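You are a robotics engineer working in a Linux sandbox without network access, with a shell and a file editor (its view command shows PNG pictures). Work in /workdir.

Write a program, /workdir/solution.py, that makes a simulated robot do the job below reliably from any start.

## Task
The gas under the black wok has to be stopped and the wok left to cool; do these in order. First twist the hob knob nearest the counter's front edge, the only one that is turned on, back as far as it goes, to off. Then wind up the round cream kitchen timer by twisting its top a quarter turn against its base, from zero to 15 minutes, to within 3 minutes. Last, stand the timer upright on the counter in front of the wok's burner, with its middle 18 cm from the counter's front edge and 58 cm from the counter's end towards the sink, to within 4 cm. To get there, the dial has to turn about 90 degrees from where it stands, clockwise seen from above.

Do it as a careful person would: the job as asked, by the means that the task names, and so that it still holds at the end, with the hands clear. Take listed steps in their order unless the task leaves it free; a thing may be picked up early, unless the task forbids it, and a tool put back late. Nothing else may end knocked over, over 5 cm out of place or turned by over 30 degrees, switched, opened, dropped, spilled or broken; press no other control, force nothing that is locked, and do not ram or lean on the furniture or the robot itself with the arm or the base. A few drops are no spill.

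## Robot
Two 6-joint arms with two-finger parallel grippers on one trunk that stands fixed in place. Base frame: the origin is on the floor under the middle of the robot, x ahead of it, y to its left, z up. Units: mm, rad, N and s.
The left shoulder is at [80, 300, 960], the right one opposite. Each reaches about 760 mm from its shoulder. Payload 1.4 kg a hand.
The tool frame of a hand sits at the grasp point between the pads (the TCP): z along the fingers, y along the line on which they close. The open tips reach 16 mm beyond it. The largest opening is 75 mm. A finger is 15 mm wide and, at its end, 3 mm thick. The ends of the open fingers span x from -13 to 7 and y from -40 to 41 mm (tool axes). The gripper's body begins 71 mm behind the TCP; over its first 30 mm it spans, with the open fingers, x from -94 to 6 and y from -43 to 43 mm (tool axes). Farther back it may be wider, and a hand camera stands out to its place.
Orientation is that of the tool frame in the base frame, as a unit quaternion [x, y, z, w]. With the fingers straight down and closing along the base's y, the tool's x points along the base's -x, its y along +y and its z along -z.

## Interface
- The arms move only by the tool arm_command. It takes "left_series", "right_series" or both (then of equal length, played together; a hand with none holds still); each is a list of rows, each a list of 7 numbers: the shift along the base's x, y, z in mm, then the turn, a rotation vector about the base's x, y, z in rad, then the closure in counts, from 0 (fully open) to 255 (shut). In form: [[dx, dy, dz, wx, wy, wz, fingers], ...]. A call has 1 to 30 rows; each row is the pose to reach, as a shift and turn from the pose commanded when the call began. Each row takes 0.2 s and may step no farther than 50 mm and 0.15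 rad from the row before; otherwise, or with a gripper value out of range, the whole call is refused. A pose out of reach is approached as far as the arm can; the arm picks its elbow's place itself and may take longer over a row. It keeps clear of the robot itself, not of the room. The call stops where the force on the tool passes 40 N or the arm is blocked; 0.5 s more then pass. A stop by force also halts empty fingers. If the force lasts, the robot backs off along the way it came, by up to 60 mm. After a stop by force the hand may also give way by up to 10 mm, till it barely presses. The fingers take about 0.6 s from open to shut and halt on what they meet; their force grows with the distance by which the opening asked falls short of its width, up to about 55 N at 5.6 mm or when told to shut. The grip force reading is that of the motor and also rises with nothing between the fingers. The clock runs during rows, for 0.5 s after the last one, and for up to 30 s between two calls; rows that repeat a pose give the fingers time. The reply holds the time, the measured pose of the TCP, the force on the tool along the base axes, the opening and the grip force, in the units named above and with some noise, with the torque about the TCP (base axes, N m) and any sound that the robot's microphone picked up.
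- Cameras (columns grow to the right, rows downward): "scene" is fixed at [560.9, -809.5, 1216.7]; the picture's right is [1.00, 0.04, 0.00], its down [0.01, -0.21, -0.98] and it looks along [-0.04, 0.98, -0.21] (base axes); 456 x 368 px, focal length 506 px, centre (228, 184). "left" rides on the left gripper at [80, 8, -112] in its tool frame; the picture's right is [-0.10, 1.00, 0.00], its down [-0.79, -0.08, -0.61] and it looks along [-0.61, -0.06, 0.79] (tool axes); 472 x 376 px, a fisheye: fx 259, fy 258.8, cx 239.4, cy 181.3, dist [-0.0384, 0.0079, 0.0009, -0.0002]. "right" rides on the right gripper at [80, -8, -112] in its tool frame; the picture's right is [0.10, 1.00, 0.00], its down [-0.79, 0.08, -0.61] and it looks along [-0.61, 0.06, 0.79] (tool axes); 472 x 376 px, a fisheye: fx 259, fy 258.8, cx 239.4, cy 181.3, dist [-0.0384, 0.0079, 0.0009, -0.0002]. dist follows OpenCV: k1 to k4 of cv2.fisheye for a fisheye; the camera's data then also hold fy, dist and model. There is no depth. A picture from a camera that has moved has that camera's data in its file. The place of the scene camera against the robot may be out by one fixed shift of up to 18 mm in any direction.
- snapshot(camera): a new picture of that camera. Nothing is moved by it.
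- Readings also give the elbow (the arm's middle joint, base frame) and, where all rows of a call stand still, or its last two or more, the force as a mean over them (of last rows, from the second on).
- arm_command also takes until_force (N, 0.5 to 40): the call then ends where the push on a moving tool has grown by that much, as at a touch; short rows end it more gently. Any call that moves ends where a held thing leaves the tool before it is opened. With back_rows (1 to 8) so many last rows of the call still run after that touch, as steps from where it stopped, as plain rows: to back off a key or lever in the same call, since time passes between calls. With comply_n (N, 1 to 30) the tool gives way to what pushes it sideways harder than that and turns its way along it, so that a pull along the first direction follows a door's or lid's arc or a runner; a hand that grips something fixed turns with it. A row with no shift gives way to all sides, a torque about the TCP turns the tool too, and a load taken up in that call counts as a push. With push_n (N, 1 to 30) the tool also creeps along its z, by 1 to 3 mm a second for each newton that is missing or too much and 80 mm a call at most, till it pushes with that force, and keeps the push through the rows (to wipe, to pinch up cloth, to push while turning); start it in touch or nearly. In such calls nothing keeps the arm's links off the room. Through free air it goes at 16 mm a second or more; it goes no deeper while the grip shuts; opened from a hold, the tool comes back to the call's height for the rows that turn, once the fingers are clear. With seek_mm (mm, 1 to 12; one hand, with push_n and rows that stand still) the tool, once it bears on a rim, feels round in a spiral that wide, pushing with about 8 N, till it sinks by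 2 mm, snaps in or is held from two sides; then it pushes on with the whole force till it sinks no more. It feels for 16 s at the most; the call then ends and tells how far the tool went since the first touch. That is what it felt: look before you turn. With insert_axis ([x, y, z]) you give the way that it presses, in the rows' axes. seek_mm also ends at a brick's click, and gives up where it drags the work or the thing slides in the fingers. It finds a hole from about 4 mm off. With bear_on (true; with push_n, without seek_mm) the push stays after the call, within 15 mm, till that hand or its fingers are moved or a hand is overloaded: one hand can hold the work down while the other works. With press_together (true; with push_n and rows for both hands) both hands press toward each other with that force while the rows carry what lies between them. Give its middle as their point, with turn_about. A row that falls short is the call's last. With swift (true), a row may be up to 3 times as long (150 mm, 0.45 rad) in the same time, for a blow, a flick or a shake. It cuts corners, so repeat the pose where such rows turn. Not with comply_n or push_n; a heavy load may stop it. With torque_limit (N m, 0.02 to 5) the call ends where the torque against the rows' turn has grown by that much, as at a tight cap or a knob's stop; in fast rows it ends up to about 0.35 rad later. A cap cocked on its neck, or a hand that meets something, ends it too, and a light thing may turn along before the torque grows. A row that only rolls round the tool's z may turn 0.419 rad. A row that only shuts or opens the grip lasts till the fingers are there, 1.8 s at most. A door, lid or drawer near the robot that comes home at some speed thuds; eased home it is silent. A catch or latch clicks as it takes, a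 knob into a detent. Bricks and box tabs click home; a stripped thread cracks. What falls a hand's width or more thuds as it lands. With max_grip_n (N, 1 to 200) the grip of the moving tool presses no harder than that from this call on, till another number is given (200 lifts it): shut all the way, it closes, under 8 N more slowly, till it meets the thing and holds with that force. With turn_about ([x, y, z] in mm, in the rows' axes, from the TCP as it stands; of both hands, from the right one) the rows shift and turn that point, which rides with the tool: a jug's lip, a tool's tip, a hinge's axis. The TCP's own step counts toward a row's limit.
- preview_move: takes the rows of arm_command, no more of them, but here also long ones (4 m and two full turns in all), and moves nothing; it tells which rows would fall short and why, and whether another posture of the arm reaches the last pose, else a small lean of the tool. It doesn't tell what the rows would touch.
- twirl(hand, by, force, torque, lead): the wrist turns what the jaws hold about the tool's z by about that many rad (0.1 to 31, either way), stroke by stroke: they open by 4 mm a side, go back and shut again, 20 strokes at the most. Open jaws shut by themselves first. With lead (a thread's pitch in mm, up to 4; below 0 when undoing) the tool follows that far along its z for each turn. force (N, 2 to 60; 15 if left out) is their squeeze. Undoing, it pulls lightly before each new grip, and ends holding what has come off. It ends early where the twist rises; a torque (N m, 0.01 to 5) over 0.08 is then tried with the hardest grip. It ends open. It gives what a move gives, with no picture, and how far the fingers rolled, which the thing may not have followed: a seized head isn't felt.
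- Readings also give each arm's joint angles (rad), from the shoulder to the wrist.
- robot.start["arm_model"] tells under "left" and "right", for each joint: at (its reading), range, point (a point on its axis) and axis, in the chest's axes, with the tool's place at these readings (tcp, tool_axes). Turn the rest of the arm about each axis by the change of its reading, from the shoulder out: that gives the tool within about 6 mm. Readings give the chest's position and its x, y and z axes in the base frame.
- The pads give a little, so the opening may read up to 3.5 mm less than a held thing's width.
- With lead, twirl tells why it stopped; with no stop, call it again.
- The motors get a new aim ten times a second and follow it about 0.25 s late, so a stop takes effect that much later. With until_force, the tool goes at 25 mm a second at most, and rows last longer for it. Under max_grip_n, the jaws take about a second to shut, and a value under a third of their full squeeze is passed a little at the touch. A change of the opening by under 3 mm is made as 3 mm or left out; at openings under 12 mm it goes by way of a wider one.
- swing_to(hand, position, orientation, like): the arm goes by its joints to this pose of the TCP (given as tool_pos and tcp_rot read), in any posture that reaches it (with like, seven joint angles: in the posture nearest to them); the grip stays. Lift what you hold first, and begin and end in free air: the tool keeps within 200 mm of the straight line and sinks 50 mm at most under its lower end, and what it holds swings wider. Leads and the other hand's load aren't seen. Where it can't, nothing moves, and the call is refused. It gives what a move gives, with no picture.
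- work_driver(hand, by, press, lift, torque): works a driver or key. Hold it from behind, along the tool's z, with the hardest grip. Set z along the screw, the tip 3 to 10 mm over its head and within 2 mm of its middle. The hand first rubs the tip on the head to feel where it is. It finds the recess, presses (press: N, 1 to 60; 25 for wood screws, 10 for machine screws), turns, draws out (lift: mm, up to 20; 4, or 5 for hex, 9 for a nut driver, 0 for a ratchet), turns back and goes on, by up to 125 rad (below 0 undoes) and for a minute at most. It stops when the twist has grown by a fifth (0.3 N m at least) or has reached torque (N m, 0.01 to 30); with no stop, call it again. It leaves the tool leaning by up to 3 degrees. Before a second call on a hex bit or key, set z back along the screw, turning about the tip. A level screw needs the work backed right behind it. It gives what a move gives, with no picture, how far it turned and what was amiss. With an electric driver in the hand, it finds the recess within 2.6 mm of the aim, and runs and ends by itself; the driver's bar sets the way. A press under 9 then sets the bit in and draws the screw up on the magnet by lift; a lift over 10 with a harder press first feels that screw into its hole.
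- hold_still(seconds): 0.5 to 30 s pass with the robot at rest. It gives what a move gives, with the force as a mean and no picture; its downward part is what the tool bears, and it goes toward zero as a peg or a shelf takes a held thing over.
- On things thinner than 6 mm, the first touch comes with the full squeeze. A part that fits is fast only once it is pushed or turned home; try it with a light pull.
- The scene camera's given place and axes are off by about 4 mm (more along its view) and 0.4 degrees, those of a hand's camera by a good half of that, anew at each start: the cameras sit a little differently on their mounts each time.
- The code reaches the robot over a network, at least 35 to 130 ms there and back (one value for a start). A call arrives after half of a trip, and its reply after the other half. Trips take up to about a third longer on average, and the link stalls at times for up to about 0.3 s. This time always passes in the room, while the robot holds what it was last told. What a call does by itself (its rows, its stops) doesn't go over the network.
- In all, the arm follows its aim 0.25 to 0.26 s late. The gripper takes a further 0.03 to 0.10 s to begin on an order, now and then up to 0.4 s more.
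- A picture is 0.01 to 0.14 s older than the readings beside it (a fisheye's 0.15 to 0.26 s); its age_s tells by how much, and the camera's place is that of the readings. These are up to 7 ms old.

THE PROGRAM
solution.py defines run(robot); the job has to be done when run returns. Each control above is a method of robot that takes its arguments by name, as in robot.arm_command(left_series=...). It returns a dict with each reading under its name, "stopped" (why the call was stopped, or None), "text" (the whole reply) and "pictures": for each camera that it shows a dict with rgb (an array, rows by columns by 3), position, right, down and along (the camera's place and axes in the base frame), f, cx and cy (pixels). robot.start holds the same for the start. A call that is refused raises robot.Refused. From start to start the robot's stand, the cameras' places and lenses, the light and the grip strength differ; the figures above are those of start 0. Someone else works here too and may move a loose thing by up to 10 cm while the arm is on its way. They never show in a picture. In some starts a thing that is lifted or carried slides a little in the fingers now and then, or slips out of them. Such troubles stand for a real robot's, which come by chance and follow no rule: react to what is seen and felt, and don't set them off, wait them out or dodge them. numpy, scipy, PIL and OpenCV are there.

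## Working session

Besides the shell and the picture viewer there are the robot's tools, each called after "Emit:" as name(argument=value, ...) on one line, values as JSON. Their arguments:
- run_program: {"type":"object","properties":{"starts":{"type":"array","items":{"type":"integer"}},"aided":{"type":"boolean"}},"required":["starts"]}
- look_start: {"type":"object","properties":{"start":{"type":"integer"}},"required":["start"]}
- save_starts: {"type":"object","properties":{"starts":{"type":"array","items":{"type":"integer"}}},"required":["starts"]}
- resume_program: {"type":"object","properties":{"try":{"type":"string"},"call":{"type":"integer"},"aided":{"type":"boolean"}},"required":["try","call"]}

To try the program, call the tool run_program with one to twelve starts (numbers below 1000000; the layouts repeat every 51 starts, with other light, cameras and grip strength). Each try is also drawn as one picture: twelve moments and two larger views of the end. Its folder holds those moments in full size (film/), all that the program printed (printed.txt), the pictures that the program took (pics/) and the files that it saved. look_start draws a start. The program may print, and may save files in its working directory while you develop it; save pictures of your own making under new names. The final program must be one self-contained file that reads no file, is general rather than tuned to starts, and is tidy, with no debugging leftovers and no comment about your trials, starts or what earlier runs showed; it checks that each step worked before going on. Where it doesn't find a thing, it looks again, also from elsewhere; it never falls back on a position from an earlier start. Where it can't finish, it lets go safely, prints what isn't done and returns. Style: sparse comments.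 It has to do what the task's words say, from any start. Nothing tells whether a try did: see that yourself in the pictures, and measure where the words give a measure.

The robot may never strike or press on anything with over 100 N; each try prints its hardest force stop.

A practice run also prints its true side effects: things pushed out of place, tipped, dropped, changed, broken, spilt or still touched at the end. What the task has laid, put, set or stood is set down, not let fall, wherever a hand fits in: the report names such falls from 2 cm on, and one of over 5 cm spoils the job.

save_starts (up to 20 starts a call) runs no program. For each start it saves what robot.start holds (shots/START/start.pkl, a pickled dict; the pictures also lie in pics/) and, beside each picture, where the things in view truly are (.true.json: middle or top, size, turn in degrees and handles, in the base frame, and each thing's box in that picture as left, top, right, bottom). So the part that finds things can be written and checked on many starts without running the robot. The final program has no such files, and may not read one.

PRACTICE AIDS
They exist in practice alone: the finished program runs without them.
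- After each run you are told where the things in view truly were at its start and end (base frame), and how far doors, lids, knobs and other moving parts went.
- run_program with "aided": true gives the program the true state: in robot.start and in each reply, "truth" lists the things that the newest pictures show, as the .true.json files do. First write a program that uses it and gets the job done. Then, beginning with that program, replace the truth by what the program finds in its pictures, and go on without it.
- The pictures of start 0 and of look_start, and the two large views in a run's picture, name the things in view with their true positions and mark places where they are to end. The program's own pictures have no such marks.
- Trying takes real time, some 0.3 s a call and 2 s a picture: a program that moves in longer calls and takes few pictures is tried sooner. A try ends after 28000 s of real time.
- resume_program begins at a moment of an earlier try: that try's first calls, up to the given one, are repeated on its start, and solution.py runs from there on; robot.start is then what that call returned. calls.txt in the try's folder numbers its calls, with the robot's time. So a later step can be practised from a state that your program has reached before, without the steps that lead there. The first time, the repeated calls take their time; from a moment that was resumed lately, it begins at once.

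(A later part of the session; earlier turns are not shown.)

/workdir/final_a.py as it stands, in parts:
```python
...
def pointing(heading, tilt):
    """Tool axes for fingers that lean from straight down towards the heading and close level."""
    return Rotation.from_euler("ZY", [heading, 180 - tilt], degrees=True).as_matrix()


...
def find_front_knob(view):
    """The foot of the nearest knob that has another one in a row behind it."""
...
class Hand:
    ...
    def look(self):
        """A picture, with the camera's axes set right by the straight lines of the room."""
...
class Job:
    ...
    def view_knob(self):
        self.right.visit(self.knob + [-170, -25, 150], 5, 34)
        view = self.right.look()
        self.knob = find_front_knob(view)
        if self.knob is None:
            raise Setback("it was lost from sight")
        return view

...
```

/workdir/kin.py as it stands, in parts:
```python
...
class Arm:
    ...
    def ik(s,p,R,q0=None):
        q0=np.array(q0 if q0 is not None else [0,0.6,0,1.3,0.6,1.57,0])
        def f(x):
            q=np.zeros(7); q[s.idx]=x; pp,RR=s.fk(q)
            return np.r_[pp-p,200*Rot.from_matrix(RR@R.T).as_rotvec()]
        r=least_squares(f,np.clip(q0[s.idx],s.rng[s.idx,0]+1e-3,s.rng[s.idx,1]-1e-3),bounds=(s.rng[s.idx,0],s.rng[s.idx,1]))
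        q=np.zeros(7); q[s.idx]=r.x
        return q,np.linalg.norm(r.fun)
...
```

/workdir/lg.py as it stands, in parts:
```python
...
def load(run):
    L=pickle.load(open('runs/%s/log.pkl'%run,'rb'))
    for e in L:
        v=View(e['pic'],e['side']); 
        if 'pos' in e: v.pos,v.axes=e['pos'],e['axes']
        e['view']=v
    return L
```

```bash
cd /workdir && cp final_a.py solution.py && head -n 60 runs/025_start1032/detail.txt | cut -c1-330
```

```text
  t2 l [  0.    0.  144.6] [  0.2 -11.7   0. ] 0 -> [307.1, 300.9, 1026.6] F [-0.5, 0.2, -1.8] w 75.0 
        q [ -0.2   7.9   0.  118.3  53.2  89.7  -0.3]
  t4 r [  0.    0.  145.4] [ -0.3 -11.4  -0.2] 0 -> [306.3, -301.2, 1027.3] F [1.3, 0.6, -0.3] w 75.0 
        q [-0.2 -5.7  0.  98.3 75.9 90.  -0.3]
  t6 r [93.7 21.2 92.7] [  0.  -23.5  -0.1] 0 -> [398.3, -279.5, 1120.8] F [-3.1, -1.5, -3.6] w 75.0 
        q [ 4.1 -1.3  0.  76.9 69.3 92.2  3.4]
SNAP 0 right ([540.0, 0.0, 922.0], -90.0, 0) 0.0 90.0
    skew [ 1.  2. -3.]
    search 1.94 [ 826.2 -202.2  926. ] | 1.93 [ 827.8 -202.   925.8] | 1.93 [ 826.4 -202.4  926. ] | 1.89 [ 721.3 -199.5  916.5]
    find_front_knob [ 721.3 -199.5  916.5]
== view_knob
  t9 r [153.   55.  -54.3] [-0.2  1.2  5. ] 0 -> [554.9, -224.7, 1071.4] F [-7.3, -0.7, -4.5] w 75.0 
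        q [ 9.3 36.   0.  39.6 69.1 92.8  3.9]
SNAP 1 right ([540.0, 0.0, 922.0], -90.0, 0) 0.0 90.0
    skew [ 0.5  3.  -3. ]
    search 1.93 [ 980.5 -200.7  906.4] | 1.93 [ 980.4 -200.9  906.3] | 1.93 [ 831.8 -202.8  917.3] | 1.92 [ 827.2 -203.2  919.5]
    find_front_knob [ 706.8 -203.   920.3]
== turn_knob
  t12 r [ 81.4   8.  -71.8] [  2.4 -17.3   6.5] 0 -> [634.2, -216.3, 999.5] F [-2.7, -0.4, 0.4] w 75.0 
        q [ 7.7 33.9  0.  69.  25.5 87.5 -2.3]
  t13 r [ 2.1 -0.4  0.1] [ 0.5 -1.2 -0.1] 0 -> [637.5, -216.7, 997.2] F [2.1, -0.6, 1.0] w 75.0 
        q [ 7.6 33.9  0.  70.1 23.4 87.1 -2.2]
  t14 r [-1.2  0.   2.4] [ 0.  -0.2 -0.1] 0 -> [637.7, -216.8, 995.1] F [4.3, 0.4, 0.8] w 75.0 
        q [ 7.5 33.9  0.  70.6 22.8 87.  -2.2]
SNAP 2 right ([540.0, 0.0, 922.0], -90.0, 0) 0.0 90.0
    skew [ 1.   3.5 -2.5]
    search 1.32 [ 705.6 -208.   924.5] | 1.32 [ 706.8 -207.9  923.6] | 1.15 [ 699.2 -208.6  928.2] | 1.11 [ 704.1 -208.5  920.8]
  t16 r [ 36.9   4.4 -22.8] [-0.1 -0.2 -0.2] 0 -> [673.4, -212.8, 980.3] F [-7.1, -0.4, -1.3] w 75.0 
        q [ 7.4 42.6  0.  60.7 22.7 87.  -2.2]
  t17 r [ 1.2  0.4 -8. ] [-0.2  1.2 -0.2] 0 -> [674.6, -212.2, 973.0] F [-3.9, -1.5, -1.0] w 75.0 
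        q [ 7.6 43.9  0.  59.4 23.7 87.4 -2.1]
SNAP 3 right ([540.0, 0.0, 922.0], -90.0, 0) 0.0 90.0
    skew [ 1.  3. -3.]
    search 1.32 [ 706.5 -206.8  924.8] | 1.30 [ 704.4 -206.8  925.8] | 1.22 [ 710.3 -206.3  922.8] | 0.97 [ 697.8 -208.4  927.9]
  t19 r [ 31.7   5.6 -23.7] [0.1 0.2 0. ] 0 -> [708.1, -207.0, 951.6] F [1.1, -0.1, 1.0] w 75.0 
        q [ 7.6 55.7  0.  43.  28.2 87.3 -2.1]
  t20 r [-1.8  0.4 -2.3] [0.1 0.2 0. ] 0 -> [705.2, -207.1, 941.0] F [3.4, 0.5, 1.7] w 75.0 
        q [ 7.6 55.8  0.  44.4 28.  87.3 -2.1]
  t21 r [1.1 0.5 8.3] [ 0.2 -1.   0. ] 0 -> [706.4, -207.3, 945.5] F [2.8, 0.9, -0.3] w 75.0 
        q [ 7.6 55.7  0.  43.9 28.1 87.3 -2.1]
SNAP 4 right ([540.0, 0.0, 922.0], -90.0, 0) 0.0 90.0
    skew [ 1.  3. -3.]
    search 1.06 [ 703.7 -206.2  927.9] | 0.93 [ 706.5 -205.8  926.8] | 0.70 [ 704.3 -207.7  927.8] | 0.63 [ 678.5 -215.3  934.3]
  t23 r [-1.8  1.   6.2] [ 0.1 -0.6 -0.1] 0 -> [705.4, -206.8, 946.2] F [8.8, 1.3, 0.2] w 75.0 
        q [ 7.7 55.2  0.  44.8 27.6 87.7 -1.7]
  t24 r [-0.8  0.5  5.5] [ 0.1 -0.5  0.4] 0 -> [704.2, -205.7, 951.8] F [15.1, 2.6, 2.0] w 75.0 
        q [ 7.8 54.5  0.  45.  27.7 87.5 -1.7]
  t27 r [0 0 0] [0. 0. 0.] 255 -> [703.2, -205.9, 951.8] F [6.4, 0.7, 0.5] w 33.9 
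        q [ 7.8 54.2  0.  45.6 27.5 87.6 -1.7]
  t30 r [0. 0. 0.] [ 0.  0. 22.] 255 -> [706.3, -208.9, 952.5] F [-15.1, -0.2, -1.2] w 33.9 
        q [  3.8  61.    0.   32.1  37.   68.4 -18.6]
  t32 r [0 0 0] [0. 0. 0.] 0 -> [704.9, -205.3, 955.9] F [7.6, -0.1, 1.6] w 74.7 
        q [  3.8  61.3   0.   30.8  38.1  67.1 -18.6]
  t33 r [-0.3 -1.  -4.2] [  0.1   0.6 -22. ] 0 -> [704.9, -205.7, 952.6] F [8.9, 0.0, 1.3] w 74.7 
        q [ 7.6 54.5  0.  45.1 27.4 86.9 -1.8]
  t37 r [0 0 0] [0. 0. 0.] 255 -> [703.1, -206.1, 952.3] F [2.5, -0.3, 0.9] w 33.9 
        q [ 7.6 53.9  0.  46.  27.2 87.1 -1.5]
  t40 r [0. 0. 0.] [ 0.  0. 22.] 255 -> [706.4, -209.5, 952.8] F [-10.9, -0.1, -0.1] w 33.9 
        q [  3.7  61.2   0.   31.7  37.2  68.3 -18.3]
  t41 r [0 0 0] [0. 0. 0.] 0 -> [703.9, -205.8, 956.6] F [1.1, 0.5, 0.2] w 74.9 
```

```bash
cd /workdir && cat > t32.py <<'E'
import json,cv2,sys,glob,re,pickle,numpy as np, main as M
from kin import Arm
from multiprocessing import Pool
np.set_printoptions(precision=0,suppress=True)
def pic(f):
    j=json.load(open(f)); j['rgb']=cv2.imread(f[:-4]+'png')[...,::-1]; return j
class R:
    start={'right_tool_pos':[0,0,0],'right_tcp_rot':[0,1,0,0],'right_grip_width':75}
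    def snapshot(s,camera): return {'pictures':{camera:s.p}}
arm=Arm(pickle.load(open('shots/0/start.pkl','rb')),'right')
def one(d):
    cv2.setNumThreads(1)
    n=int(d.split('start')[1])%51
    true=np.array([705,-205,911.] if n in(0,3,6,9,12,15) else [655,-255,911.] if n in(1,4,7,10,13,16,18,20,22,24) else [655,-205,911.])
    f=[x for x in sorted(glob.glob(d+'/pics/*_right.json')) if '/000_' not in x][0]
    r=R(); h=M.Hand(r,'right'); r.p=p=pic(f)
    C=np.transpose([p[k] for k in('right','down','along')]); T=np.transpose([[0.10,1,0],[-0.79,0.08,-0.61],[-0.61,0.06,0.79]])
    h.pos=np.array(p['position'])-C@np.linalg.inv(T)@[80,-8,-112]
    k=M.find_front_knob(h.look())
    if k is None: return d,None
    out=[]
    for off,t in (([-170,-25,150],34),([-185,-25,150],38)):
        q,e=arm.ik(k+off,M.pointing(5,t)); out.append('%3.0f/%2.0f'%(np.degrees(q[3]),e))
    return d,true[0],k-true,out
with Pool(2) as P: res=P.map(one,sorted(glob.glob('runs/0[12][0-9]_*'))[-76:])
print([r for r in res if r[1] is None])
for r in sorted([r for r in res if r[1] is not None],key=lambda r:-(r[1]+r[2][0]))[:14]: print(*r)
E=np.array([r[2] for r in res if r[1] is not None]); print(len(E),E.mean(0),E.std(0),E.min(0),E.max(0))
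E
python3 t32.py
```

```text
multiprocessing.pool.RemoteTraceback: 
"""
Traceback (most recent call last):
  File "/workdir/t32.py", line 15, in one
    f=[x for x in sorted(glob.glob(d+'/pics/*_right.json')) if '/000_' not in x][0]
      ~~~~~~~~~~~~~~~~~~~~~~~~~~~~~~~~~~~~~~~~~~~~~~~~~~~~~~~~~~~~~~~~~~~~~~~~~~^^^
IndexError: list index out of range
"""

The above exception was the direct cause of the following exception:

Traceback (most recent call last):
  File "/workdir/t32.py", line 25, in <module>
    with Pool(2) as P: res=P.map(one,sorted(glob.glob('runs/0[12][0-9]_*'))[-76:])
                           ~~~~~^^^^^^^^^^^^^^^^^^^^^^^^^^^^^^^^^^^^^^^^^^^^^^^^^^
IndexError: list index out of range
```

```bash
cd /workdir && sed -i "s#sorted(glob.glob('runs/0\[12\]\[0-9\]_\*'))\[-76:\]#[d for d in sorted(glob.glob('runs/0*')) if d>'runs/016']#" t32.py && python3 t32.py
```

```text
[]
runs/021_start114 705.0 [ 58.  12. -29.] [' 21/ 0', ' 53/ 0']
runs/016_start3 705.0 [ 57.  11. -27.] [' 20/ 0', ' 53/ 0']
runs/024_start1032 705.0 [ 49.  12. -11.] [' 14/ 2', ' 50/ 0']
runs/024_start1026 705.0 [ 47.   6. -22.] [' 32/ 0', ' 56/ 0']
runs/024_start1029 705.0 [ 41.   9. -22.] [' 37/ 0', ' 59/ 0']
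runs/024_start1035 705.0 [26.  5. -9.] [' 42/ 0', ' 61/ 0']
runs/024_start1023 705.0 [ 20.   3. -15.] [' 48/ 0', ' 65/ 0']
runs/019_start108 705.0 [ 17.   1. -11.] [' 49/ 0', ' 66/ 0']
runs/025_start1032 705.0 [16.  5.  6.] [' 40/ 0', ' 59/ 0']
runs/019_start105 705.0 [ 16.   2. -11.] [' 49/ 0', ' 66/ 0']
runs/018_start6 705.0 [ 11.   0. -13.] [' 53/ 0', ' 68/ 0']
runs/016_start9 705.0 [11.  2. -7.] [' 50/ 0', ' 66/ 0']
runs/021_start117 705.0 [11.  7. -2.] [' 47/ 0', ' 64/ 0']
runs/017_start6 705.0 [ 8.  0. -7.] [' 52/ 0', ' 68/ 0']
72 [11.  2. -7.] [17.  4. 11.] [-11.  -7. -38.] [58. 12.  8.]
```

```bash
cd /workdir && sed -i 's/self.knob + \[-170, -25, 150\], 5, 34)/self.knob + [-185, -25, 150], 5, 38)/' main.py && cp main.py solution.py && diff final_a.py solution.py; python3 -c "import solution" && md5sum solution.py
```

```text
489c489
<         self.right.visit(self.knob + [-170, -25, 150], 5, 34)
---
>         self.right.visit(self.knob + [-185, -25, 150], 5, 38)
f434f11b84e423b87d22de489cfe1541  solution.py
```

Emit:
run_program(starts=[1071,1072,1073,1074,1075,1076,1077,1078,1080,1083,1086,1087])

```text
start 1071: the program ran to its end; ended at 222 s after 149 calls; force stops 0; side effects: none; picture: runs/026_start1071/film.png
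truly, at the start (base frame, mm): hob front left knob middle [705.0, -205.0, 925.0], turned to 90.0 degrees (shut 0.0, open 160.0); dial middle [540.0, 0.0, 953.0], turned to 0.0 degrees (shut 0.0, open 355.0); kitchen timer middle [540.0, 0.0, 922.0], turned -90.0 degrees; counter before the hob top [480.0, 130.0, 905.0], turned -90.0 degrees; trivet middle [475.0, -170.0, 914.0], turned -90.0 degrees; right pan cupboard door middle [404.0, -165.0, 511.0], turned to 0.0 degrees (shut 0.0, open 108.0); left pan cupboard door middle [404.0, 163.0, 511.0], turned to 0.0 degrees (shut 0.0, open 108.0)
truly, at the end (base frame, mm): hob front left knob middle [705.0, -205.0, 925.0], turned to 0.1 degrees (shut 0.0, open 160.0); dial middle [534.0, 228.0, 953.0], turned to 91.8 degrees (shut 0.0, open 355.0); kitchen timer middle [534.0, 228.0, 922.0], turned -127.0 degrees; counter before the hob top [480.0, 130.0, 905.0], turned -90.0 degrees; trivet middle [475.0, -170.0, 914.0], turned -90.0 degrees; wok middle [725.0, 145.0, 1020.0], turned -122.0 degrees
truly, parts that move: hob front left knob turns from 0 (shut) to 160 (open) degrees: 90 at the start, -0 to 90 on the way, 0.1 at the end; dial turns from 0 (shut) to 355 (open) degrees: 0 at the start, 0 to 96.8 on the way, 91.8 at the end; right pan cupboard door turns from 0 (shut) to 108 (open) degrees: 0 at the start, 0 to 0 on the way, 0 at the end; left pan cupboard door turns from 0 (shut) to 108 (open) degrees: 0 at the start, 0 to 0 on the way, 0 at the end; hob back left knob turns from 0 (shut) to 160 (open) degrees: 0 at the start, 0 to 0 on the way, 0 at the end; hob back right knob turns from 0 (shut) to 160 (open) degrees: 0 at the start, 0 to 0 on the way, 0 at the end; hob front right knob turns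 from 0 (shut) to 160 (open) degrees: 0 at the start, 0 to 0 on the way, 0 at the end; store cupboard drawer slides from 0 (shut) to 475 (open) mm: -0 at the start, -0 to -0 on the way, -0 at the end
Gas off; the timer stands in its place and shows 15.2 minutes.

start 1072: the program ran to its end; ended at 192 s after 129 calls; force stops 0; side effects: none; picture: runs/026_start1072/film.png
truly, at the start (base frame, mm): hob front left knob middle [655.0, -255.0, 925.0], turned to 90.0 degrees (shut 0.0, open 160.0); dial middle [490.0, -50.0, 953.0], turned to 0.0 degrees (shut 0.0, open 355.0); kitchen timer middle [490.0, -50.0, 922.0], turned -90.0 degrees; counter before the hob top [430.0, 80.0, 905.0], turned -90.0 degrees; trivet middle [425.0, -220.0, 914.0], turned -90.0 degrees; wok middle [675.0, 95.0, 1020.0], turned -122.0 degrees
truly, at the end (base frame, mm): hob front left knob middle [655.0, -255.0, 925.0], turned to 0.2 degrees (shut 0.0, open 160.0); dial middle [503.0, 186.0, 953.0], turned to 94.1 degrees (shut 0.0, open 355.0); kitchen timer middle [503.0, 186.0, 922.0], turned -90.0 degrees; counter before the hob top [430.0, 80.0, 905.0], turned -90.0 degrees; trivet middle [425.0, -220.0, 914.0], turned -90.0 degrees; wok middle [675.0, 95.0, 1020.0], turned -122.0 degrees; store cupboard drawer middle [552.0, 578.0, 779.0], slid to -0.0 (shut 0.0, open 475.0); tongs middle [736.0, -340.0, 920.0], turned 0.0 degrees
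truly, parts that move: hob front left knob turns from 0 (shut) to 160 (open) degrees: 90 at the start, 0.2 to 90.8 on the way, 0.2 at the end; dial turns from 0 (shut) to 355 (open) degrees: 0 at the start, 0 to 97.1 on the way, 94.1 at the end; store cupboard drawer slides from 0 (shut) to 475 (open) mm: -0 at the start, -0 to -0 on the way, -0 at the end; hob back left knob turns from 0 (shut) to 160 (open) degrees: 0 at the start, 0 to 0 on the way, 0 at the end; hob back right knob turns from 0 (shut) to 160 (open) degrees: 0 at the start, 0 to 0 on the way, 0 at the end; hob front right knob turns from 0 (shut) to 160 (open) degrees: 0 at the start, 0 to 0 on the way, 0 at the end; left pan cupboard door turns from 0 (shut) to 108 (open) degrees: 0 at the start, 0 to 0 on the way, 0 at the end; kitchen scale tare button slides from 0 (shut) to 2 (open) mm: -0 at the start, -0 to -0 on the way, -0 at the end
Gas off; the timer stands in its place and shows 15.9 minutes.

start 1073: the program ran to its end; ended at 228 s after 155 calls; force stops 0; side effects: none; picture: runs/026_start1073/film.png
truly, at the start (base frame, mm): hob front left knob middle [655.0, -205.0, 925.0], turned to 90.0 degrees (shut 0.0, open 160.0); dial middle [490.0, 0.0, 953.0], turned to 0.0 degrees (shut 0.0, open 355.0); kitchen timer middle [490.0, 0.0, 922.0], turned -90.0 degrees; counter before the hob top [430.0, 130.0, 905.0], turned -90.0 degrees; trivet middle [425.0, -170.0, 914.0], turned -90.0 degrees; tongs middle [736.0, -290.0, 920.0], turned 0.0 degrees; dish cloth middle [790.0, -450.0, 913.0], its own corners [[713.0, -526.0, 915.0], [720.0, -527.0, 918.0], [719.0, -522.0, 919.0], [716.0, -519.0, 920.0]], 27% lying open; store cupboard drawer middle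 [552.0, 628.0, 779.0], slid to -0.0 (shut 0.0, open 475.0); right pan cupboard door middle [354.0, -165.0, 511.0], turned to 0.0 degrees (shut 0.0, open 108.0)
truly, at the end (base frame, mm): hob front left knob middle [655.0, -205.0, 925.0], turned to 0.2 degrees (shut 0.0, open 160.0); dial middle [498.0, 227.0, 953.0], turned to 94.8 degrees (shut 0.0, open 355.0); kitchen timer middle [498.0, 227.0, 922.0], turned -90.0 degrees; counter before the hob top [430.0, 130.0, 905.0], turned -90.0 degrees; trivet middle [425.0, -170.0, 914.0], turned -90.0 degrees; wok middle [675.0, 145.0, 1020.0], turned -122.0 degrees
truly, parts that move: hob front left knob turns from 0 (shut) to 160 (open) degrees: 90 at the start, 0 to 90.1 on the way, 0.2 at the end; dial turns from 0 (shut) to 355 (open) degrees: 0 at the start, 0 to 98.1 on the way, 94.8 at the end; store cupboard drawer slides from 0 (shut) to 475 (open) mm: -0 at the start, -0 to -0 on the way, -0 at the end; right pan cupboard door turns from 0 (shut) to 108 (open) degrees: 0 at the start, 0 to 0 on the way, 0 at the end; hob back left knob turns from 0 (shut) to 160 (open) degrees: 0 at the start, 0 to 0 on the way, 0 at the end; kitchen scale tare button slides from 0 (shut) to 2 (open) mm: -0 at the start, -0 to -0 on the way, -0 at the end; hob back right knob turns from 0 (shut) to 160 (open) degrees: 0 at the start, 0 to 0 on the way, 0 at the end; hob front right knob turns from 0 (shut) to 160 (open) degrees: 0 at the start, 0 to 0 on the way, 0 at the end
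timer: stopped in row 5 (left hand): the held thing left the tool; the commanded pose is now the measured one
Gas off; the timer stands in its place and shows 16.1 minutes.

start 1074: the program ran to its end; ended at 183 s after 117 calls; force stops 0; side effects: none; picture: runs/026_start1074/film.png
truly, at the start (base frame, mm): hob front left knob middle [705.0, -205.0, 925.0], turned to 90.0 degrees (shut 0.0, open 160.0); dial middle [540.0, 0.0, 953.0], turned to 0.0 degrees (shut 0.0, open 355.0); kitchen timer middle [540.0, 0.0, 922.0], turned -90.0 degrees; counter before the hob top [480.0, 130.0, 905.0], turned -90.0 degrees; trivet middle [475.0, -170.0, 914.0], turned -90.0 degrees; left pan cupboard door middle [404.0, 163.0, 511.0], turned to 0.0 degrees (shut 0.0, open 108.0); right pan cupboard door middle [404.0, -165.0, 511.0], turned to 0.0 degrees (shut 0.0, open 108.0)
truly, at the end (base frame, mm): hob front left knob middle [705.0, -205.0, 925.0], turned to -0.0 degrees (shut 0.0, open 160.0); dial middle [538.0, 228.0, 953.0], turned to 90.3 degrees (shut 0.0, open 355.0); kitchen timer middle [538.0, 228.0, 922.0], turned -96.0 degrees; counter before the hob top [480.0, 130.0, 905.0], turned -90.0 degrees; trivet middle [475.0, -170.0, 914.0], turned -90.0 degrees; wok middle [725.0, 145.0, 1020.0], turned -122.0 degrees
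truly, parts that move: hob front left knob turns from 0 (shut) to 160 (open) degrees: 90 at the start, 0 to 90.6 on the way, -0 at the end; dial turns from 0 (shut) to 355 (open) degrees: 0 at the start, 0 to 93.4 on the way, 90.3 at the end; left pan cupboard door turns from 0 (shut) to 108 (open) degrees: 0 at the start, 0 to 0 on the way, 0 at the end; right pan cupboard door turns from 0 (shut) to 108 (open) degrees: 0 at the start, 0 to 0 on the way, 0 at the end; hob back left knob turns from 0 (shut) to 160 (open) degrees: 0 at the start, 0 to 0 on the way, 0 at the end; hob back right knob turns from 0 (shut) to 160 (open) degrees: 0 at the start, 0 to 0 on the way, 0 at the end; hob front right knob turns from 0 (shut) to 160 (open) degrees: 0 at the start, 0 to 0 on the way, 0 at the end; store cupboard drawer slides from 0 (shut) to 475 (open) mm: -0 at the start, -0 to -0 on the way, -0 at the end
Gas off; the timer stands in its place and shows 15.2 minutes.

start 1075: the program ran to its end; ended at 218 s after 149 calls; force stops 0; side effects: none; picture: runs/026_start1075/film.png
truly, at the start (base frame, mm): hob front left knob middle [655.0, -255.0, 925.0], turned to 90.0 degrees (shut 0.0, open 160.0); dial middle [490.0, -50.0, 953.0], turned to 0.0 degrees (shut 0.0, open 355.0); kitchen timer middle [490.0, -50.0, 922.0], turned -90.0 degrees; counter before the hob top [430.0, 80.0, 905.0], turned -90.0 degrees; trivet middle [425.0, -220.0, 914.0], turned -90.0 degrees; wok middle [675.0, 95.0, 1020.0], turned -122.0 degrees; store cupboard drawer middle [552.0, 578.0, 779.0], slid to -0.0 (shut 0.0, open 475.0)
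truly, at the end (base frame, mm): hob front left knob middle [655.0, -255.0, 925.0], turned to 0.6 degrees (shut 0.0, open 160.0); dial middle [492.0, 169.0, 953.0], turned to 93.2 degrees (shut 0.0, open 355.0); kitchen timer middle [492.0, 169.0, 922.0], turned -106.0 degrees; counter before the hob top [430.0, 80.0, 905.0], turned -90.0 degrees; trivet middle [425.0, -220.0, 914.0], turned -90.0 degrees; wok middle [675.0, 95.0, 1020.0], turned -122.0 degrees; tongs middle [736.0, -340.0, 920.0], turned 0.0 degrees
truly, parts that move: hob front left knob turns from 0 (shut) to 160 (open) degrees: 90 at the start, 0 to 90.3 on the way, 0.6 at the end; dial turns from 0 (shut) to 355 (open) degrees: 0 at the start, 0 to 96.6 on the way, 93.2 at the end; store cupboard drawer slides from 0 (shut) to 475 (open) mm: -0 at the start, -0 to -0 on the way, -0 at the end; hob back left knob turns from 0 (shut) to 160 (open) degrees: 0 at the start, 0 to 0 on the way, 0 at the end; hob back right knob turns from 0 (shut) to 160 (open) degrees: 0 at the start, 0 to 0 on the way, 0 at the end; hob front right knob turns from 0 (shut) to 160 (open) degrees: 0 at the start, 0 to 0 on the way, 0 at the end; left pan cupboard door turns from 0 (shut) to 108 (open) degrees: 0 at the start, 0 to 0 on the way, 0 at the end
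Gas off; the timer stands in its place and shows 15.8 minutes.

start 1076: the program ran to its end; ended at 211 s after 138 calls; force stops 0; side effects: none; picture: runs/026_start1076/film.png
truly, at the start (base frame, mm): hob front left knob middle [655.0, -205.0, 925.0], turned to 90.0 degrees (shut 0.0, open 160.0); dial middle [490.0, 0.0, 953.0], turned to 0.0 degrees (shut 0.0, open 355.0); kitchen timer middle [490.0, 0.0, 922.0], turned -90.0 degrees; counter before the hob top [430.0, 130.0, 905.0], turned -90.0 degrees; trivet middle [425.0, -170.0, 914.0], turned -90.0 degrees; tongs middle [736.0, -290.0, 920.0], turned 0.0 degrees; dish cloth middle [790.0, -450.0, 913.0], its own corners [[713.0, -526.0, 915.0], [720.0, -527.0, 918.0], [719.0, -522.0, 919.0], [716.0, -519.0, 920.0]], 27% lying open; store cupboard drawer middle [552.0, 628.0, 779.0], slid to -0.0 (shut 0.0, open 475.0); right pan cupboard door middle [354.0, -165.0, 511.0], turned to 0.0 degrees (shut 0.0, open 108.0)
truly, at the end (base frame, mm): hob front left knob middle [655.0, -205.0, 925.0], turned to 0.6 degrees (shut 0.0, open 160.0); dial middle [489.0, 221.0, 953.0], turned to 92.5 degrees (shut 0.0, open 355.0); kitchen timer middle [489.0, 221.0, 922.0], turned -115.0 degrees; counter before the hob top [430.0, 130.0, 905.0], turned -90.0 degrees; trivet middle [425.0, -170.0, 914.0], turned -90.0 degrees; wok middle [675.0, 145.0, 1020.0], turned -122.0 degrees
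truly, parts that move: hob front left knob turns from 0 (shut) to 160 (open) degrees: 90 at the start, 0 to 90 on the way, 0.6 at the end; dial turns from 0 (shut) to 355 (open) degrees: 0 at the start, 0 to 95.3 on the way, 92.5 at the end; store cupboard drawer slides from 0 (shut) to 475 (open) mm: -0 at the start, -0 to -0 on the way, -0 at the end; right pan cupboard door turns from 0 (shut) to 108 (open) degrees: 0 at the start, 0 to 0 on the way, 0 at the end; hob back left knob turns from 0 (shut) to 160 (open) degrees: 0 at the start, 0 to 0 on the way, 0 at the end; kitchen scale tare button slides from 0 (shut) to 2 (open) mm: -0 at the start, -0 to -0 on the way, -0 at the end; hob back right knob turns from 0 (shut) to 160 (open) degrees: 0 at the start, 0 to 0 on the way, 0 at the end; hob front right knob turns from 0 (shut) to 160 (open) degrees: 0 at the start, 0 to 0 on the way, 0 at the end
Gas off; the timer stands in its place and shows 15.6 minutes.

start 1077: the program ran to its end; ended at 221 s after 151 calls; force stops 0; side effects: none; picture: runs/026_start1077/film.png
truly, at the start (base frame, mm): hob front left knob middle [705.0, -205.0, 925.0], turned to 90.0 degrees (shut 0.0, open 160.0); dial middle [540.0, 0.0, 953.0], turned to 0.0 degrees (shut 0.0, open 355.0); kitchen timer middle [540.0, 0.0, 922.0], turned -90.0 degrees; counter before the hob top [480.0, 130.0, 905.0], turned -90.0 degrees; trivet middle [475.0, -170.0, 914.0], turned -90.0 degrees; right pan cupboard door middle [404.0, -165.0, 511.0], turned to 0.0 degrees (shut 0.0, open 108.0); left pan cupboard door middle [404.0, 163.0, 511.0], turned to 0.0 degrees (shut 0.0, open 108.0)
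truly, at the end (base frame, mm): hob front left knob middle [705.0, -205.0, 925.0], turned to 0.2 degrees (shut 0.0, open 160.0); dial middle [542.0, 229.0, 953.0], turned to 89.6 degrees (shut 0.0, open 355.0); kitchen timer middle [542.0, 229.0, 922.0], turned -122.0 degrees; counter before the hob top [480.0, 130.0, 905.0], turned -90.0 degrees; trivet middle [475.0, -170.0, 914.0], turned -90.0 degrees; wok middle [725.0, 145.0, 1020.0], turned -122.0 degrees
truly, parts that move: hob front left knob turns from 0 (shut) to 160 (open) degrees: 90 at the start, 0 to 90 on the way, 0.2 at the end; dial turns from 0 (shut) to 355 (open) degrees: 0 at the start, 0 to 92.7 on the way, 89.6 at the end; right pan cupboard door turns from 0 (shut) to 108 (open) degrees: 0 at the start, 0 to 0 on the way, 0 at the end; left pan cupboard door turns from 0 (shut) to 108 (open) degrees: 0 at the start, 0 to 0 on the way, 0 at the end; hob back left knob turns from 0 (shut) to 160 (open) degrees: 0 at the start, 0 to 0 on the way, 0 at the end; hob back right knob turns from 0 (shut) to 160 (open) degrees: 0 at the start, 0 to 0 on the way, 0 at the end; hob front right knob turns from 0 (shut) to 160 (open) degrees: 0 at the start, 0 to 0 on the way, 0 at the end; store cupboard drawer slides from 0 (shut) to 475 (open) mm: -0 at the start, -0 to -0 on the way, -0 at the end
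Gas off; the timer stands in its place and shows 15.0 minutes.

start 1078: the program ran to its end; ended at 306 s after 205 calls; force stops 0; side effects: none; picture: runs/026_start1078/film.png
truly, at the start (base frame, mm): hob front left knob middle [655.0, -255.0, 925.0], turned to 90.0 degrees (shut 0.0, open 160.0); dial middle [490.0, -50.0, 953.0], turned to 0.0 degrees (shut 0.0, open 355.0); kitchen timer middle [490.0, -50.0, 922.0], turned -90.0 degrees; counter before the hob top [430.0, 80.0, 905.0], turned -90.0 degrees; trivet middle [425.0, -220.0, 914.0], turned -90.0 degrees; wok middle [675.0, 95.0, 1020.0], turned -122.0 degrees
truly, at the end (base frame, mm): hob front left knob middle [655.0, -255.0, 925.0], turned to 0.6 degrees (shut 0.0, open 160.0); dial middle [491.0, 168.0, 953.0], turned to 92.2 degrees (shut 0.0, open 355.0); kitchen timer middle [491.0, 168.0, 922.0], turned -101.0 degrees; counter before the hob top [430.0, 80.0, 905.0], turned -90.0 degrees; trivet middle [425.0, -220.0, 914.0], turned -90.0 degrees; wok middle [675.0, 95.0, 1020.0], turned -122.0 degrees; tongs middle [736.0, -340.0, 920.0], turned 0.0 degrees
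truly, parts that move: hob front left knob turns from 0 (shut) to 160 (open) degrees: 90 at the start, 0 to 90.1 on the way, 0.6 at the end; dial turns from 0 (shut) to 355 (open) degrees: 0 at the start, 0 to 96.2 on the way, 92.2 at the end; hob back left knob turns from 0 (shut) to 160 (open) degrees: 0 at the start, 0 to 0 on the way, 0 at the end; hob back right knob turns from 0 (shut) to 160 (open) degrees: 0 at the start, 0 to 0 on the way, 0 at the end; hob front right knob turns from 0 (shut) to 160 (open) degrees: 0 at the start, 0 to 0 on the way, 0 at the end; left pan cupboard door turns from 0 (shut) to 108 (open) degrees: 0 at the start, 0 to 0 on the way, 0 at the end; store cupboard drawer slides from 0 (shut) to 475 (open) mm: -0 at the start, -0 to -0 on the way, -0 at the end
timer: stopped in row 3 (left hand): the arm was blocked; the commanded pose is now the measured one
Gas off; the timer stands in its place and shows 15.7 minutes.

start 1080: the program ran to its end; ended at 197 s after 130 calls; force stops 0; side effects: none; picture: runs/026_start1080/film.png
truly, at the start (base frame, mm): hob front left knob middle [705.0, -205.0, 925.0], turned to 90.0 degrees (shut 0.0, open 160.0); dial middle [540.0, 0.0, 953.0], turned to 0.0 degrees (shut 0.0, open 355.0); kitchen timer middle [540.0, 0.0, 922.0], turned -90.0 degrees; counter before the hob top [480.0, 130.0, 905.0], turned -90.0 degrees; trivet middle [475.0, -170.0, 914.0], turned -90.0 degrees; right pan cupboard door middle [404.0, -165.0, 511.0], turned to 0.0 degrees (shut 0.0, open 108.0); left pan cupboard door middle [404.0, 163.0, 511.0], turned to 0.0 degrees (shut 0.0, open 108.0)
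truly, at the end (base frame, mm): hob front left knob middle [705.0, -205.0, 925.0], turned to 0.3 degrees (shut 0.0, open 160.0); dial middle [538.0, 224.0, 953.0], turned to 82.3 degrees (shut 0.0, open 355.0); kitchen timer middle [538.0, 224.0, 922.0], turned -104.0 degrees; counter before the hob top [480.0, 130.0, 905.0], turned -90.0 degrees; trivet middle [475.0, -170.0, 914.0], turned -90.0 degrees; wok middle [725.0, 145.0, 1020.0], turned -122.0 degrees
truly, parts that move: hob front left knob turns from 0 (shut) to 160 (open) degrees: 90 at the start, 0.2 to 90.3 on the way, 0.3 at the end; dial turns from 0 (shut) to 355 (open) degrees: 0 at the start, 0 to 85.6 on the way, 82.3 at the end; right pan cupboard door turns from 0 (shut) to 108 (open) degrees: 0 at the start, 0 to 0 on the way, 0 at the end; left pan cupboard door turns from 0 (shut) to 108 (open) degrees: 0 at the start, 0 to 0 on the way, 0 at the end; hob back left knob turns from 0 (shut) to 160 (open) degrees: 0 at the start, 0 to 0 on the way, 0 at the end; hob back right knob turns from 0 (shut) to 160 (open) degrees: 0 at the start, 0 to 0 on the way, 0 at the end; hob front right knob turns from 0 (shut) to 160 (open) degrees: 0 at the start, 0 to 0 on the way, 0 at the end; store cupboard drawer slides from 0 (shut) to 475 (open) mm: -0 at the start, -0 to -0 on the way, -0 at the end
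Gas off; the timer stands in its place and shows 13.9 minutes.

start 1083: the program ran to its end; ended at 195 s after 130 calls; force stops 0; side effects: none; picture: runs/026_start1083/film.png
truly, at the start (base frame, mm): hob front left knob middle [705.0, -205.0, 925.0], turned to 90.0 degrees (shut 0.0, open 160.0); dial middle [540.0, 0.0, 953.0], turned to 0.0 degrees (shut 0.0, open 355.0); kitchen timer middle [540.0, 0.0, 922.0], turned -90.0 degrees; counter before the hob top [480.0, 130.0, 905.0], turned -90.0 degrees; trivet middle [475.0, -170.0, 914.0], turned -90.0 degrees; right pan cupboard door middle [404.0, -165.0, 511.0], turned to 0.0 degrees (shut 0.0, open 108.0); left pan cupboard door middle [404.0, 163.0, 511.0], turned to 0.0 degrees (shut 0.0, open 108.0)
truly, at the end (base frame, mm): hob front left knob middle [705.0, -205.0, 925.0], turned to 0.2 degrees (shut 0.0, open 160.0); dial middle [543.0, 231.0, 953.0], turned to 95.3 degrees (shut 0.0, open 355.0); kitchen timer middle [543.0, 231.0, 922.0], turned -91.0 degrees; counter before the hob top [480.0, 130.0, 905.0], turned -90.0 degrees; trivet middle [475.0, -170.0, 914.0], turned -90.0 degrees; wok middle [725.0, 145.0, 1020.0], turned -122.0 degrees
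truly, parts that move: hob front left knob turns from 0 (shut) to 160 (open) degrees: 90 at the start, 0 to 90 on the way, 0.2 at the end; dial turns from 0 (shut) to 355 (open) degrees: 0 at the start, 0 to 98.4 on the way, 95.3 at the end; right pan cupboard door turns from 0 (shut) to 108 (open) degrees: 0 at the start, 0 to 0 on the way, 0 at the end; left pan cupboard door turns from 0 (shut) to 108 (open) degrees: 0 at the start, 0 to 0 on the way, 0 at the end; hob back left knob turns from 0 (shut) to 160 (open) degrees: 0 at the start, 0 to 0 on the way, 0 at the end; hob back right knob turns from 0 (shut) to 160 (open) degrees: 0 at the start, 0 to 0 on the way, 0 at the end; hob front right knob turns from 0 (shut) to 160 (open) degrees: 0 at the start, 0 to 0 on the way, 0 at the end; store cupboard drawer slides from 0 (shut) to 475 (open) mm: -0 at the start, -0 to -0 on the way, -0 at the end
Gas off; the timer stands in its place and shows 16.2 minutes.

start 1086: the program ran to its end; ended at 192 s after 131 calls; force stops 0; side effects: none; picture: runs/026_start1086/film.png
truly, at the start (base frame, mm): hob front left knob middle [705.0, -205.0, 925.0], turned to 90.0 degrees (shut 0.0, open 160.0); dial middle [540.0, 0.0, 953.0], turned to 0.0 degrees (shut 0.0, open 355.0); kitchen timer middle [540.0, 0.0, 922.0], turned -90.0 degrees; counter before the hob top [480.0, 130.0, 905.0], turned -90.0 degrees; trivet middle [475.0, -170.0, 914.0], turned -90.0 degrees; right pan cupboard door middle [404.0, -165.0, 511.0], turned to 0.0 degrees (shut 0.0, open 108.0); left pan cupboard door middle [404.0, 163.0, 511.0], turned to 0.0 degrees (shut 0.0, open 108.0)
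truly, at the end (base frame, mm): hob front left knob middle [705.0, -205.0, 925.0], turned to 0.5 degrees (shut 0.0, open 160.0); dial middle [535.0, 223.0, 953.0], turned to 90.2 degrees (shut 0.0, open 355.0); kitchen timer middle [535.0, 223.0, 922.0], turned -91.0 degrees; counter before the hob top [480.0, 130.0, 905.0], turned -90.0 degrees; trivet middle [475.0, -170.0, 914.0], turned -90.0 degrees; wok middle [725.0, 145.0, 1020.0], turned -122.0 degrees
truly, parts that move: hob front left knob turns from 0 (shut) to 160 (open) degrees: 90 at the start, 0 to 90 on the way, 0.5 at the end; dial turns from 0 (shut) to 355 (open) degrees: 0 at the start, 0 to 94.4 on the way, 90.2 at the end; right pan cupboard door turns from 0 (shut) to 108 (open) degrees: 0 at the start, 0 to 0 on the way, 0 at the end; left pan cupboard door turns from 0 (shut) to 108 (open) degrees: 0 at the start, 0 to 0 on the way, 0 at the end; hob back left knob turns from 0 (shut) to 160 (open) degrees: 0 at the start, 0 to 0 on the way, 0 at the end; hob back right knob turns from 0 (shut) to 160 (open) degrees: 0 at the start, 0 to 0 on the way, 0 at the end; hob front right knob turns from 0 (shut) to 160 (open) degrees: 0 at the start, 0 to 0 on the way, 0 at the end; store cupboard drawer slides from 0 (shut) to 475 (open) mm: -0 at the start, -0 to -0 on the way, -0 at the end
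Gas off; the timer stands in its place and shows 15.2 minutes.

start 1087: the program ran to its end; ended at 183 s after 123 calls; force stops 0; side effects: none; picture: runs/026_start1087/film.png
truly, at the start (base frame, mm): hob front left knob middle [655.0, -255.0, 925.0], turned to 90.0 degrees (shut 0.0, open 160.0); dial middle [490.0, -50.0, 953.0], turned to 0.0 degrees (shut 0.0, open 355.0); kitchen timer middle [490.0, -50.0, 922.0], turned -90.0 degrees; counter before the hob top [430.0, 80.0, 905.0], turned -90.0 degrees; trivet middle [425.0, -220.0, 914.0], turned -90.0 degrees; wok middle [675.0, 95.0, 1020.0], turned -122.0 degrees; store cupboard drawer middle [552.0, 578.0, 779.0], slid to -0.0 (shut 0.0, open 475.0)
truly, at the end (base frame, mm): hob front left knob middle [655.0, -255.0, 925.0], turned to 0.2 degrees (shut 0.0, open 160.0); dial middle [502.0, 184.0, 953.0], turned to 91.8 degrees (shut 0.0, open 355.0); kitchen timer middle [502.0, 184.0, 922.0], turned -89.0 degrees; counter before the hob top [430.0, 80.0, 905.0], turned -90.0 degrees; trivet middle [425.0, -220.0, 914.0], turned -90.0 degrees; wok middle [675.0, 95.0, 1020.0], turned -122.0 degrees; tongs middle [736.0, -340.0, 920.0], turned 0.0 degrees; store cupboard drawer middle [552.0, 578.0, 779.0], slid to -0.0 (shut 0.0, open 475.0)
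truly, parts that move: hob front left knob turns from 0 (shut) to 160 (open) degrees: 90 at the start, 0 to 90.2 on the way, 0.2 at the end; dial turns from 0 (shut) to 355 (open) degrees: 0 at the start, 0 to 96.1 on the way, 91.8 at the end; store cupboard drawer slides from 0 (shut) to 475 (open) mm: -0 at the start, -0 to -0 on the way, -0 at the end; hob back left knob turns from 0 (shut) to 160 (open) degrees: 0 at the start, 0 to 0 on the way, 0 at the end; hob back right knob turns from 0 (shut) to 160 (open) degrees: 0 at the start, 0 to 0 on the way, 0 at the end; hob front right knob turns from 0 (shut) to 160 (open) degrees: 0 at the start, 0 to 0 on the way, 0 at the end; left pan cupboard door turns from 0 (shut) to 108 (open) degrees: 0 at the start, 0 to 0 on the way, 0 at the end; kitchen scale tare button slides from 0 (shut) to 2 (open) mm: -0 at the start, -0 to -0 on the way, -0 at the end
Gas off; the timer stands in its place and shows 15.5 minutes.
```

```bash
cd /workdir && md5sum solution.py main.py && wc -l solution.py && ls runs | tail -20 && ls runs/026_start1078 runs/026_start1078/film && cat runs/026_start1078/printed.txt && cat runs/026_start1078/calls.txt | cut -c1-220
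```

```text
f434f11b84e423b87d22de489cfe1541  solution.py
f434f11b84e423b87d22de489cfe1541  main.py
670 solution.py
024_start1027
024_start1029
024_start1030
024_start1032
024_start1033
024_start1035
024_start1036
025_start1032
026_start1071
026_start1072
026_start1073
026_start1074
026_start1075
026_start1076
026_start1077
026_start1078
026_start1080
026_start1083
026_start1086
026_start1087
runs/026_start1078:
calls.txt
film
film.png
pics
printed.txt
solution.py

runs/026_start1078/film:
00_0s.png
01_17s.png
02_42s.png
03_62s.png
04_81s.png
05_99s.png
06_124s.png
07_147s.png
08_173s.png
09_207s.png
10_260s.png
11_306s.png
timer: stopped in row 3 (left hand): the arm was blocked; the commanded pose is now the measured one
Gas off; the timer stands in its place and shows 15.7 minutes.
1 1.2 s arm_command
2 2.4 s arm_command
3 5.1 s arm_command
4 5.2 s snapshot
5 8.0 s arm_command
6 8.1 s snapshot
7 11.9 s arm_command
8 12.9 s arm_command
9 13.0 s snapshot
10 15.2 s arm_command
11 16.2 s arm_command
12 17.3 s arm_command
13 17.5 s snapshot
14 19.1 s arm_command
15 20.1 s arm_command
16 20.2 s snapshot
17 22.1 s arm_command
18 22.3 s snapshot
19 23.8 s arm_command
20 24.8 s arm_command
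21 25.9 s arm_command
22 29.7 s arm_command
23 32.5 s arm_command
24 34.6 s arm_command
25 36.0 s arm_command
26 39.9 s arm_command
27 42.3 s arm_command
28 44.0 s arm_command
29 45.6 s arm_command
30 49.4 s arm_command
31 51.9 s arm_command
32 53.5 s arm_command
33 55.1 s arm_command
34 59.2 s arm_command
35 61.6 s arm_command
36 63.3 s arm_command
37 64.9 s arm_command
38 68.7 s arm_command
39 69.8 s arm_command
40 71.2 s arm_command
41 72.2 s arm_command
42 74.7 s arm_command
43 76.5 s arm_command
44 76.7 s snapshot
45 79.5 s arm_command
46 79.6 s snapshot
47 81.1 s arm_command
48 81.2 s snapshot
49 83.5 s arm_command
50 86.4 s arm_command
51 86.5 s snapshot
52 88.0 s arm_command
53 88.1 s snapshot
54 89.9 s arm_command
55 90.0 s snapshot
56 93.5 s arm_command
57 94.6 s arm_command
58 94.7 s snapshot
59 96.9 s arm_command
60 97.9 s arm_command
61 98.9 s arm_command
62 99.1 s snapshot
63 102.0 s arm_command
64 103.0 s arm_command
65 104.7 s arm_command
66 106.3 s arm_command
67 108.0 s arm_command
68 110.3 s arm_command
69 111.5 s arm_command
70 112.8 s arm_command
71 114.4 s arm_command
72 115.7 s arm_command
73 116.9 s arm_command
74 118.5 s arm_command
75 120.3 s arm_command
76 122.5 s arm_command
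77 123.8 s arm_command
78 125.4 s arm_command
79 126.6 s arm_command
80 129.1 s arm_command
81 131.1 s arm_command
82 131.3 s snapshot
83 134.4 s arm_command
84 135.4 s arm_command
85 135.5 s snapshot
86 137.9 s arm_command
87 138.9 s arm_command
88 139.2 s snapshot
89 142.2 s arm_command
90 143.2 s arm_command
91 144.2 s arm_command
92 145.5 s arm_command
93 147.1 s arm_command
94 149.2 s arm_command
95 150.7 s arm_command
96 152.3 s arm_command
97 153.9 s arm_command
98 155.0 s arm_command
99 157.0 s arm_command
100 158.3 s arm_command
101 159.7 s arm_command
102 161.0 s arm_command
103 163.2 s arm_command
104 164.4 s arm_command
105 165.5 s arm_command
106 165.6 s snapshot
107 167.3 s arm_command
108 168.3 s arm_command
109 168.5 s snapshot
110 171.2 s arm_command
111 171.3 s snapshot
112 172.9 s arm_command
113 173.0 s snapshot
114 174.8 s arm_command
115 174.9 s snapshot
116 177.0 s arm_command
117 178.7 s arm_command
118 181.5 s arm_command
119 185.7 s arm_command
120 188.1 s arm_command
121 189.4 s arm_command
122 191.2 s arm_command
123 193.7 s arm_command
124 194.7 s arm_command
125 194.8 s snapshot
126 196.3 s arm_command
127 196.5 s snapshot
128 198.6 s arm_command
129 198.8 s snapshot
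130 201.7 s arm_command
131 203.4 s arm_command
132 205.1 s arm_command
133 207.3 s arm_command
134 208.7 s arm_command
135 210.2 s arm_command
136 211.2 s arm_command
137 213.2 s arm_command
138 214.5 s arm_command
139 216.1 s arm_command
140 217.3 s arm_command
141 219.6 s arm_command
142 220.6 s arm_command
143 221.6 s arm_command
144 221.8 s snapshot
145 223.5 s arm_command
146 223.6 s snapshot
147 226.6 s arm_command
148 227.6 s arm_command
149 229.3 s arm_command
150 231.0 s arm_command
151 232.4 s arm_command
152 234.1 s arm_command
153 235.7 s arm_command
154 236.7 s arm_command
155 238.4 s arm_command
156 239.6 s arm_command
157 240.8 s arm_command
158 242.1 s arm_command
159 244.3 s arm_command
160 245.4 s arm_command
161 246.4 s arm_command
162 246.7 s snapshot
163 248.8 s arm_command
164 249.8 s arm_command
165 250.0 s snapshot
166 251.7 s arm_command
167 251.9 s snapshot
168 253.9 s arm_command
169 255.0 s arm_command
170 256.0 s arm_command
171 257.7 s arm_command
172 260.3 s arm_command
173 262.4 s arm_command
174 264.8 s arm_command
175 266.1 s arm_command
176 267.9 s arm_command
177 269.7 s arm_command
178 270.8 s arm_command
179 270.9 s snapshot
180 272.4 s arm_command
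181 273.5 s arm_command
182 273.6 s snapshot
183 275.7 s arm_command
184 275.9 s snapshot
185 278.8 s arm_command
186 279.8 s arm_command
187 280.9 s arm_command
188 282.6 s arm_command
189 284.2 s arm_command
190 285.7 s arm_command
191 287.1 s arm_command
192 288.8 s arm_command
193 289.8 s arm_command
194 291.6 s arm_command
195 292.9 s arm_command
196 294.1 s arm_command
197 296.3 s arm_command
198 297.3 s arm_command
199 298.4 s arm_command
200 298.5 s snapshot
201 300.1 s arm_command
202 301.9 s arm_command
203 303.7 s arm_command
204 304.8 s arm_command
205 306.1 s arm_command
```

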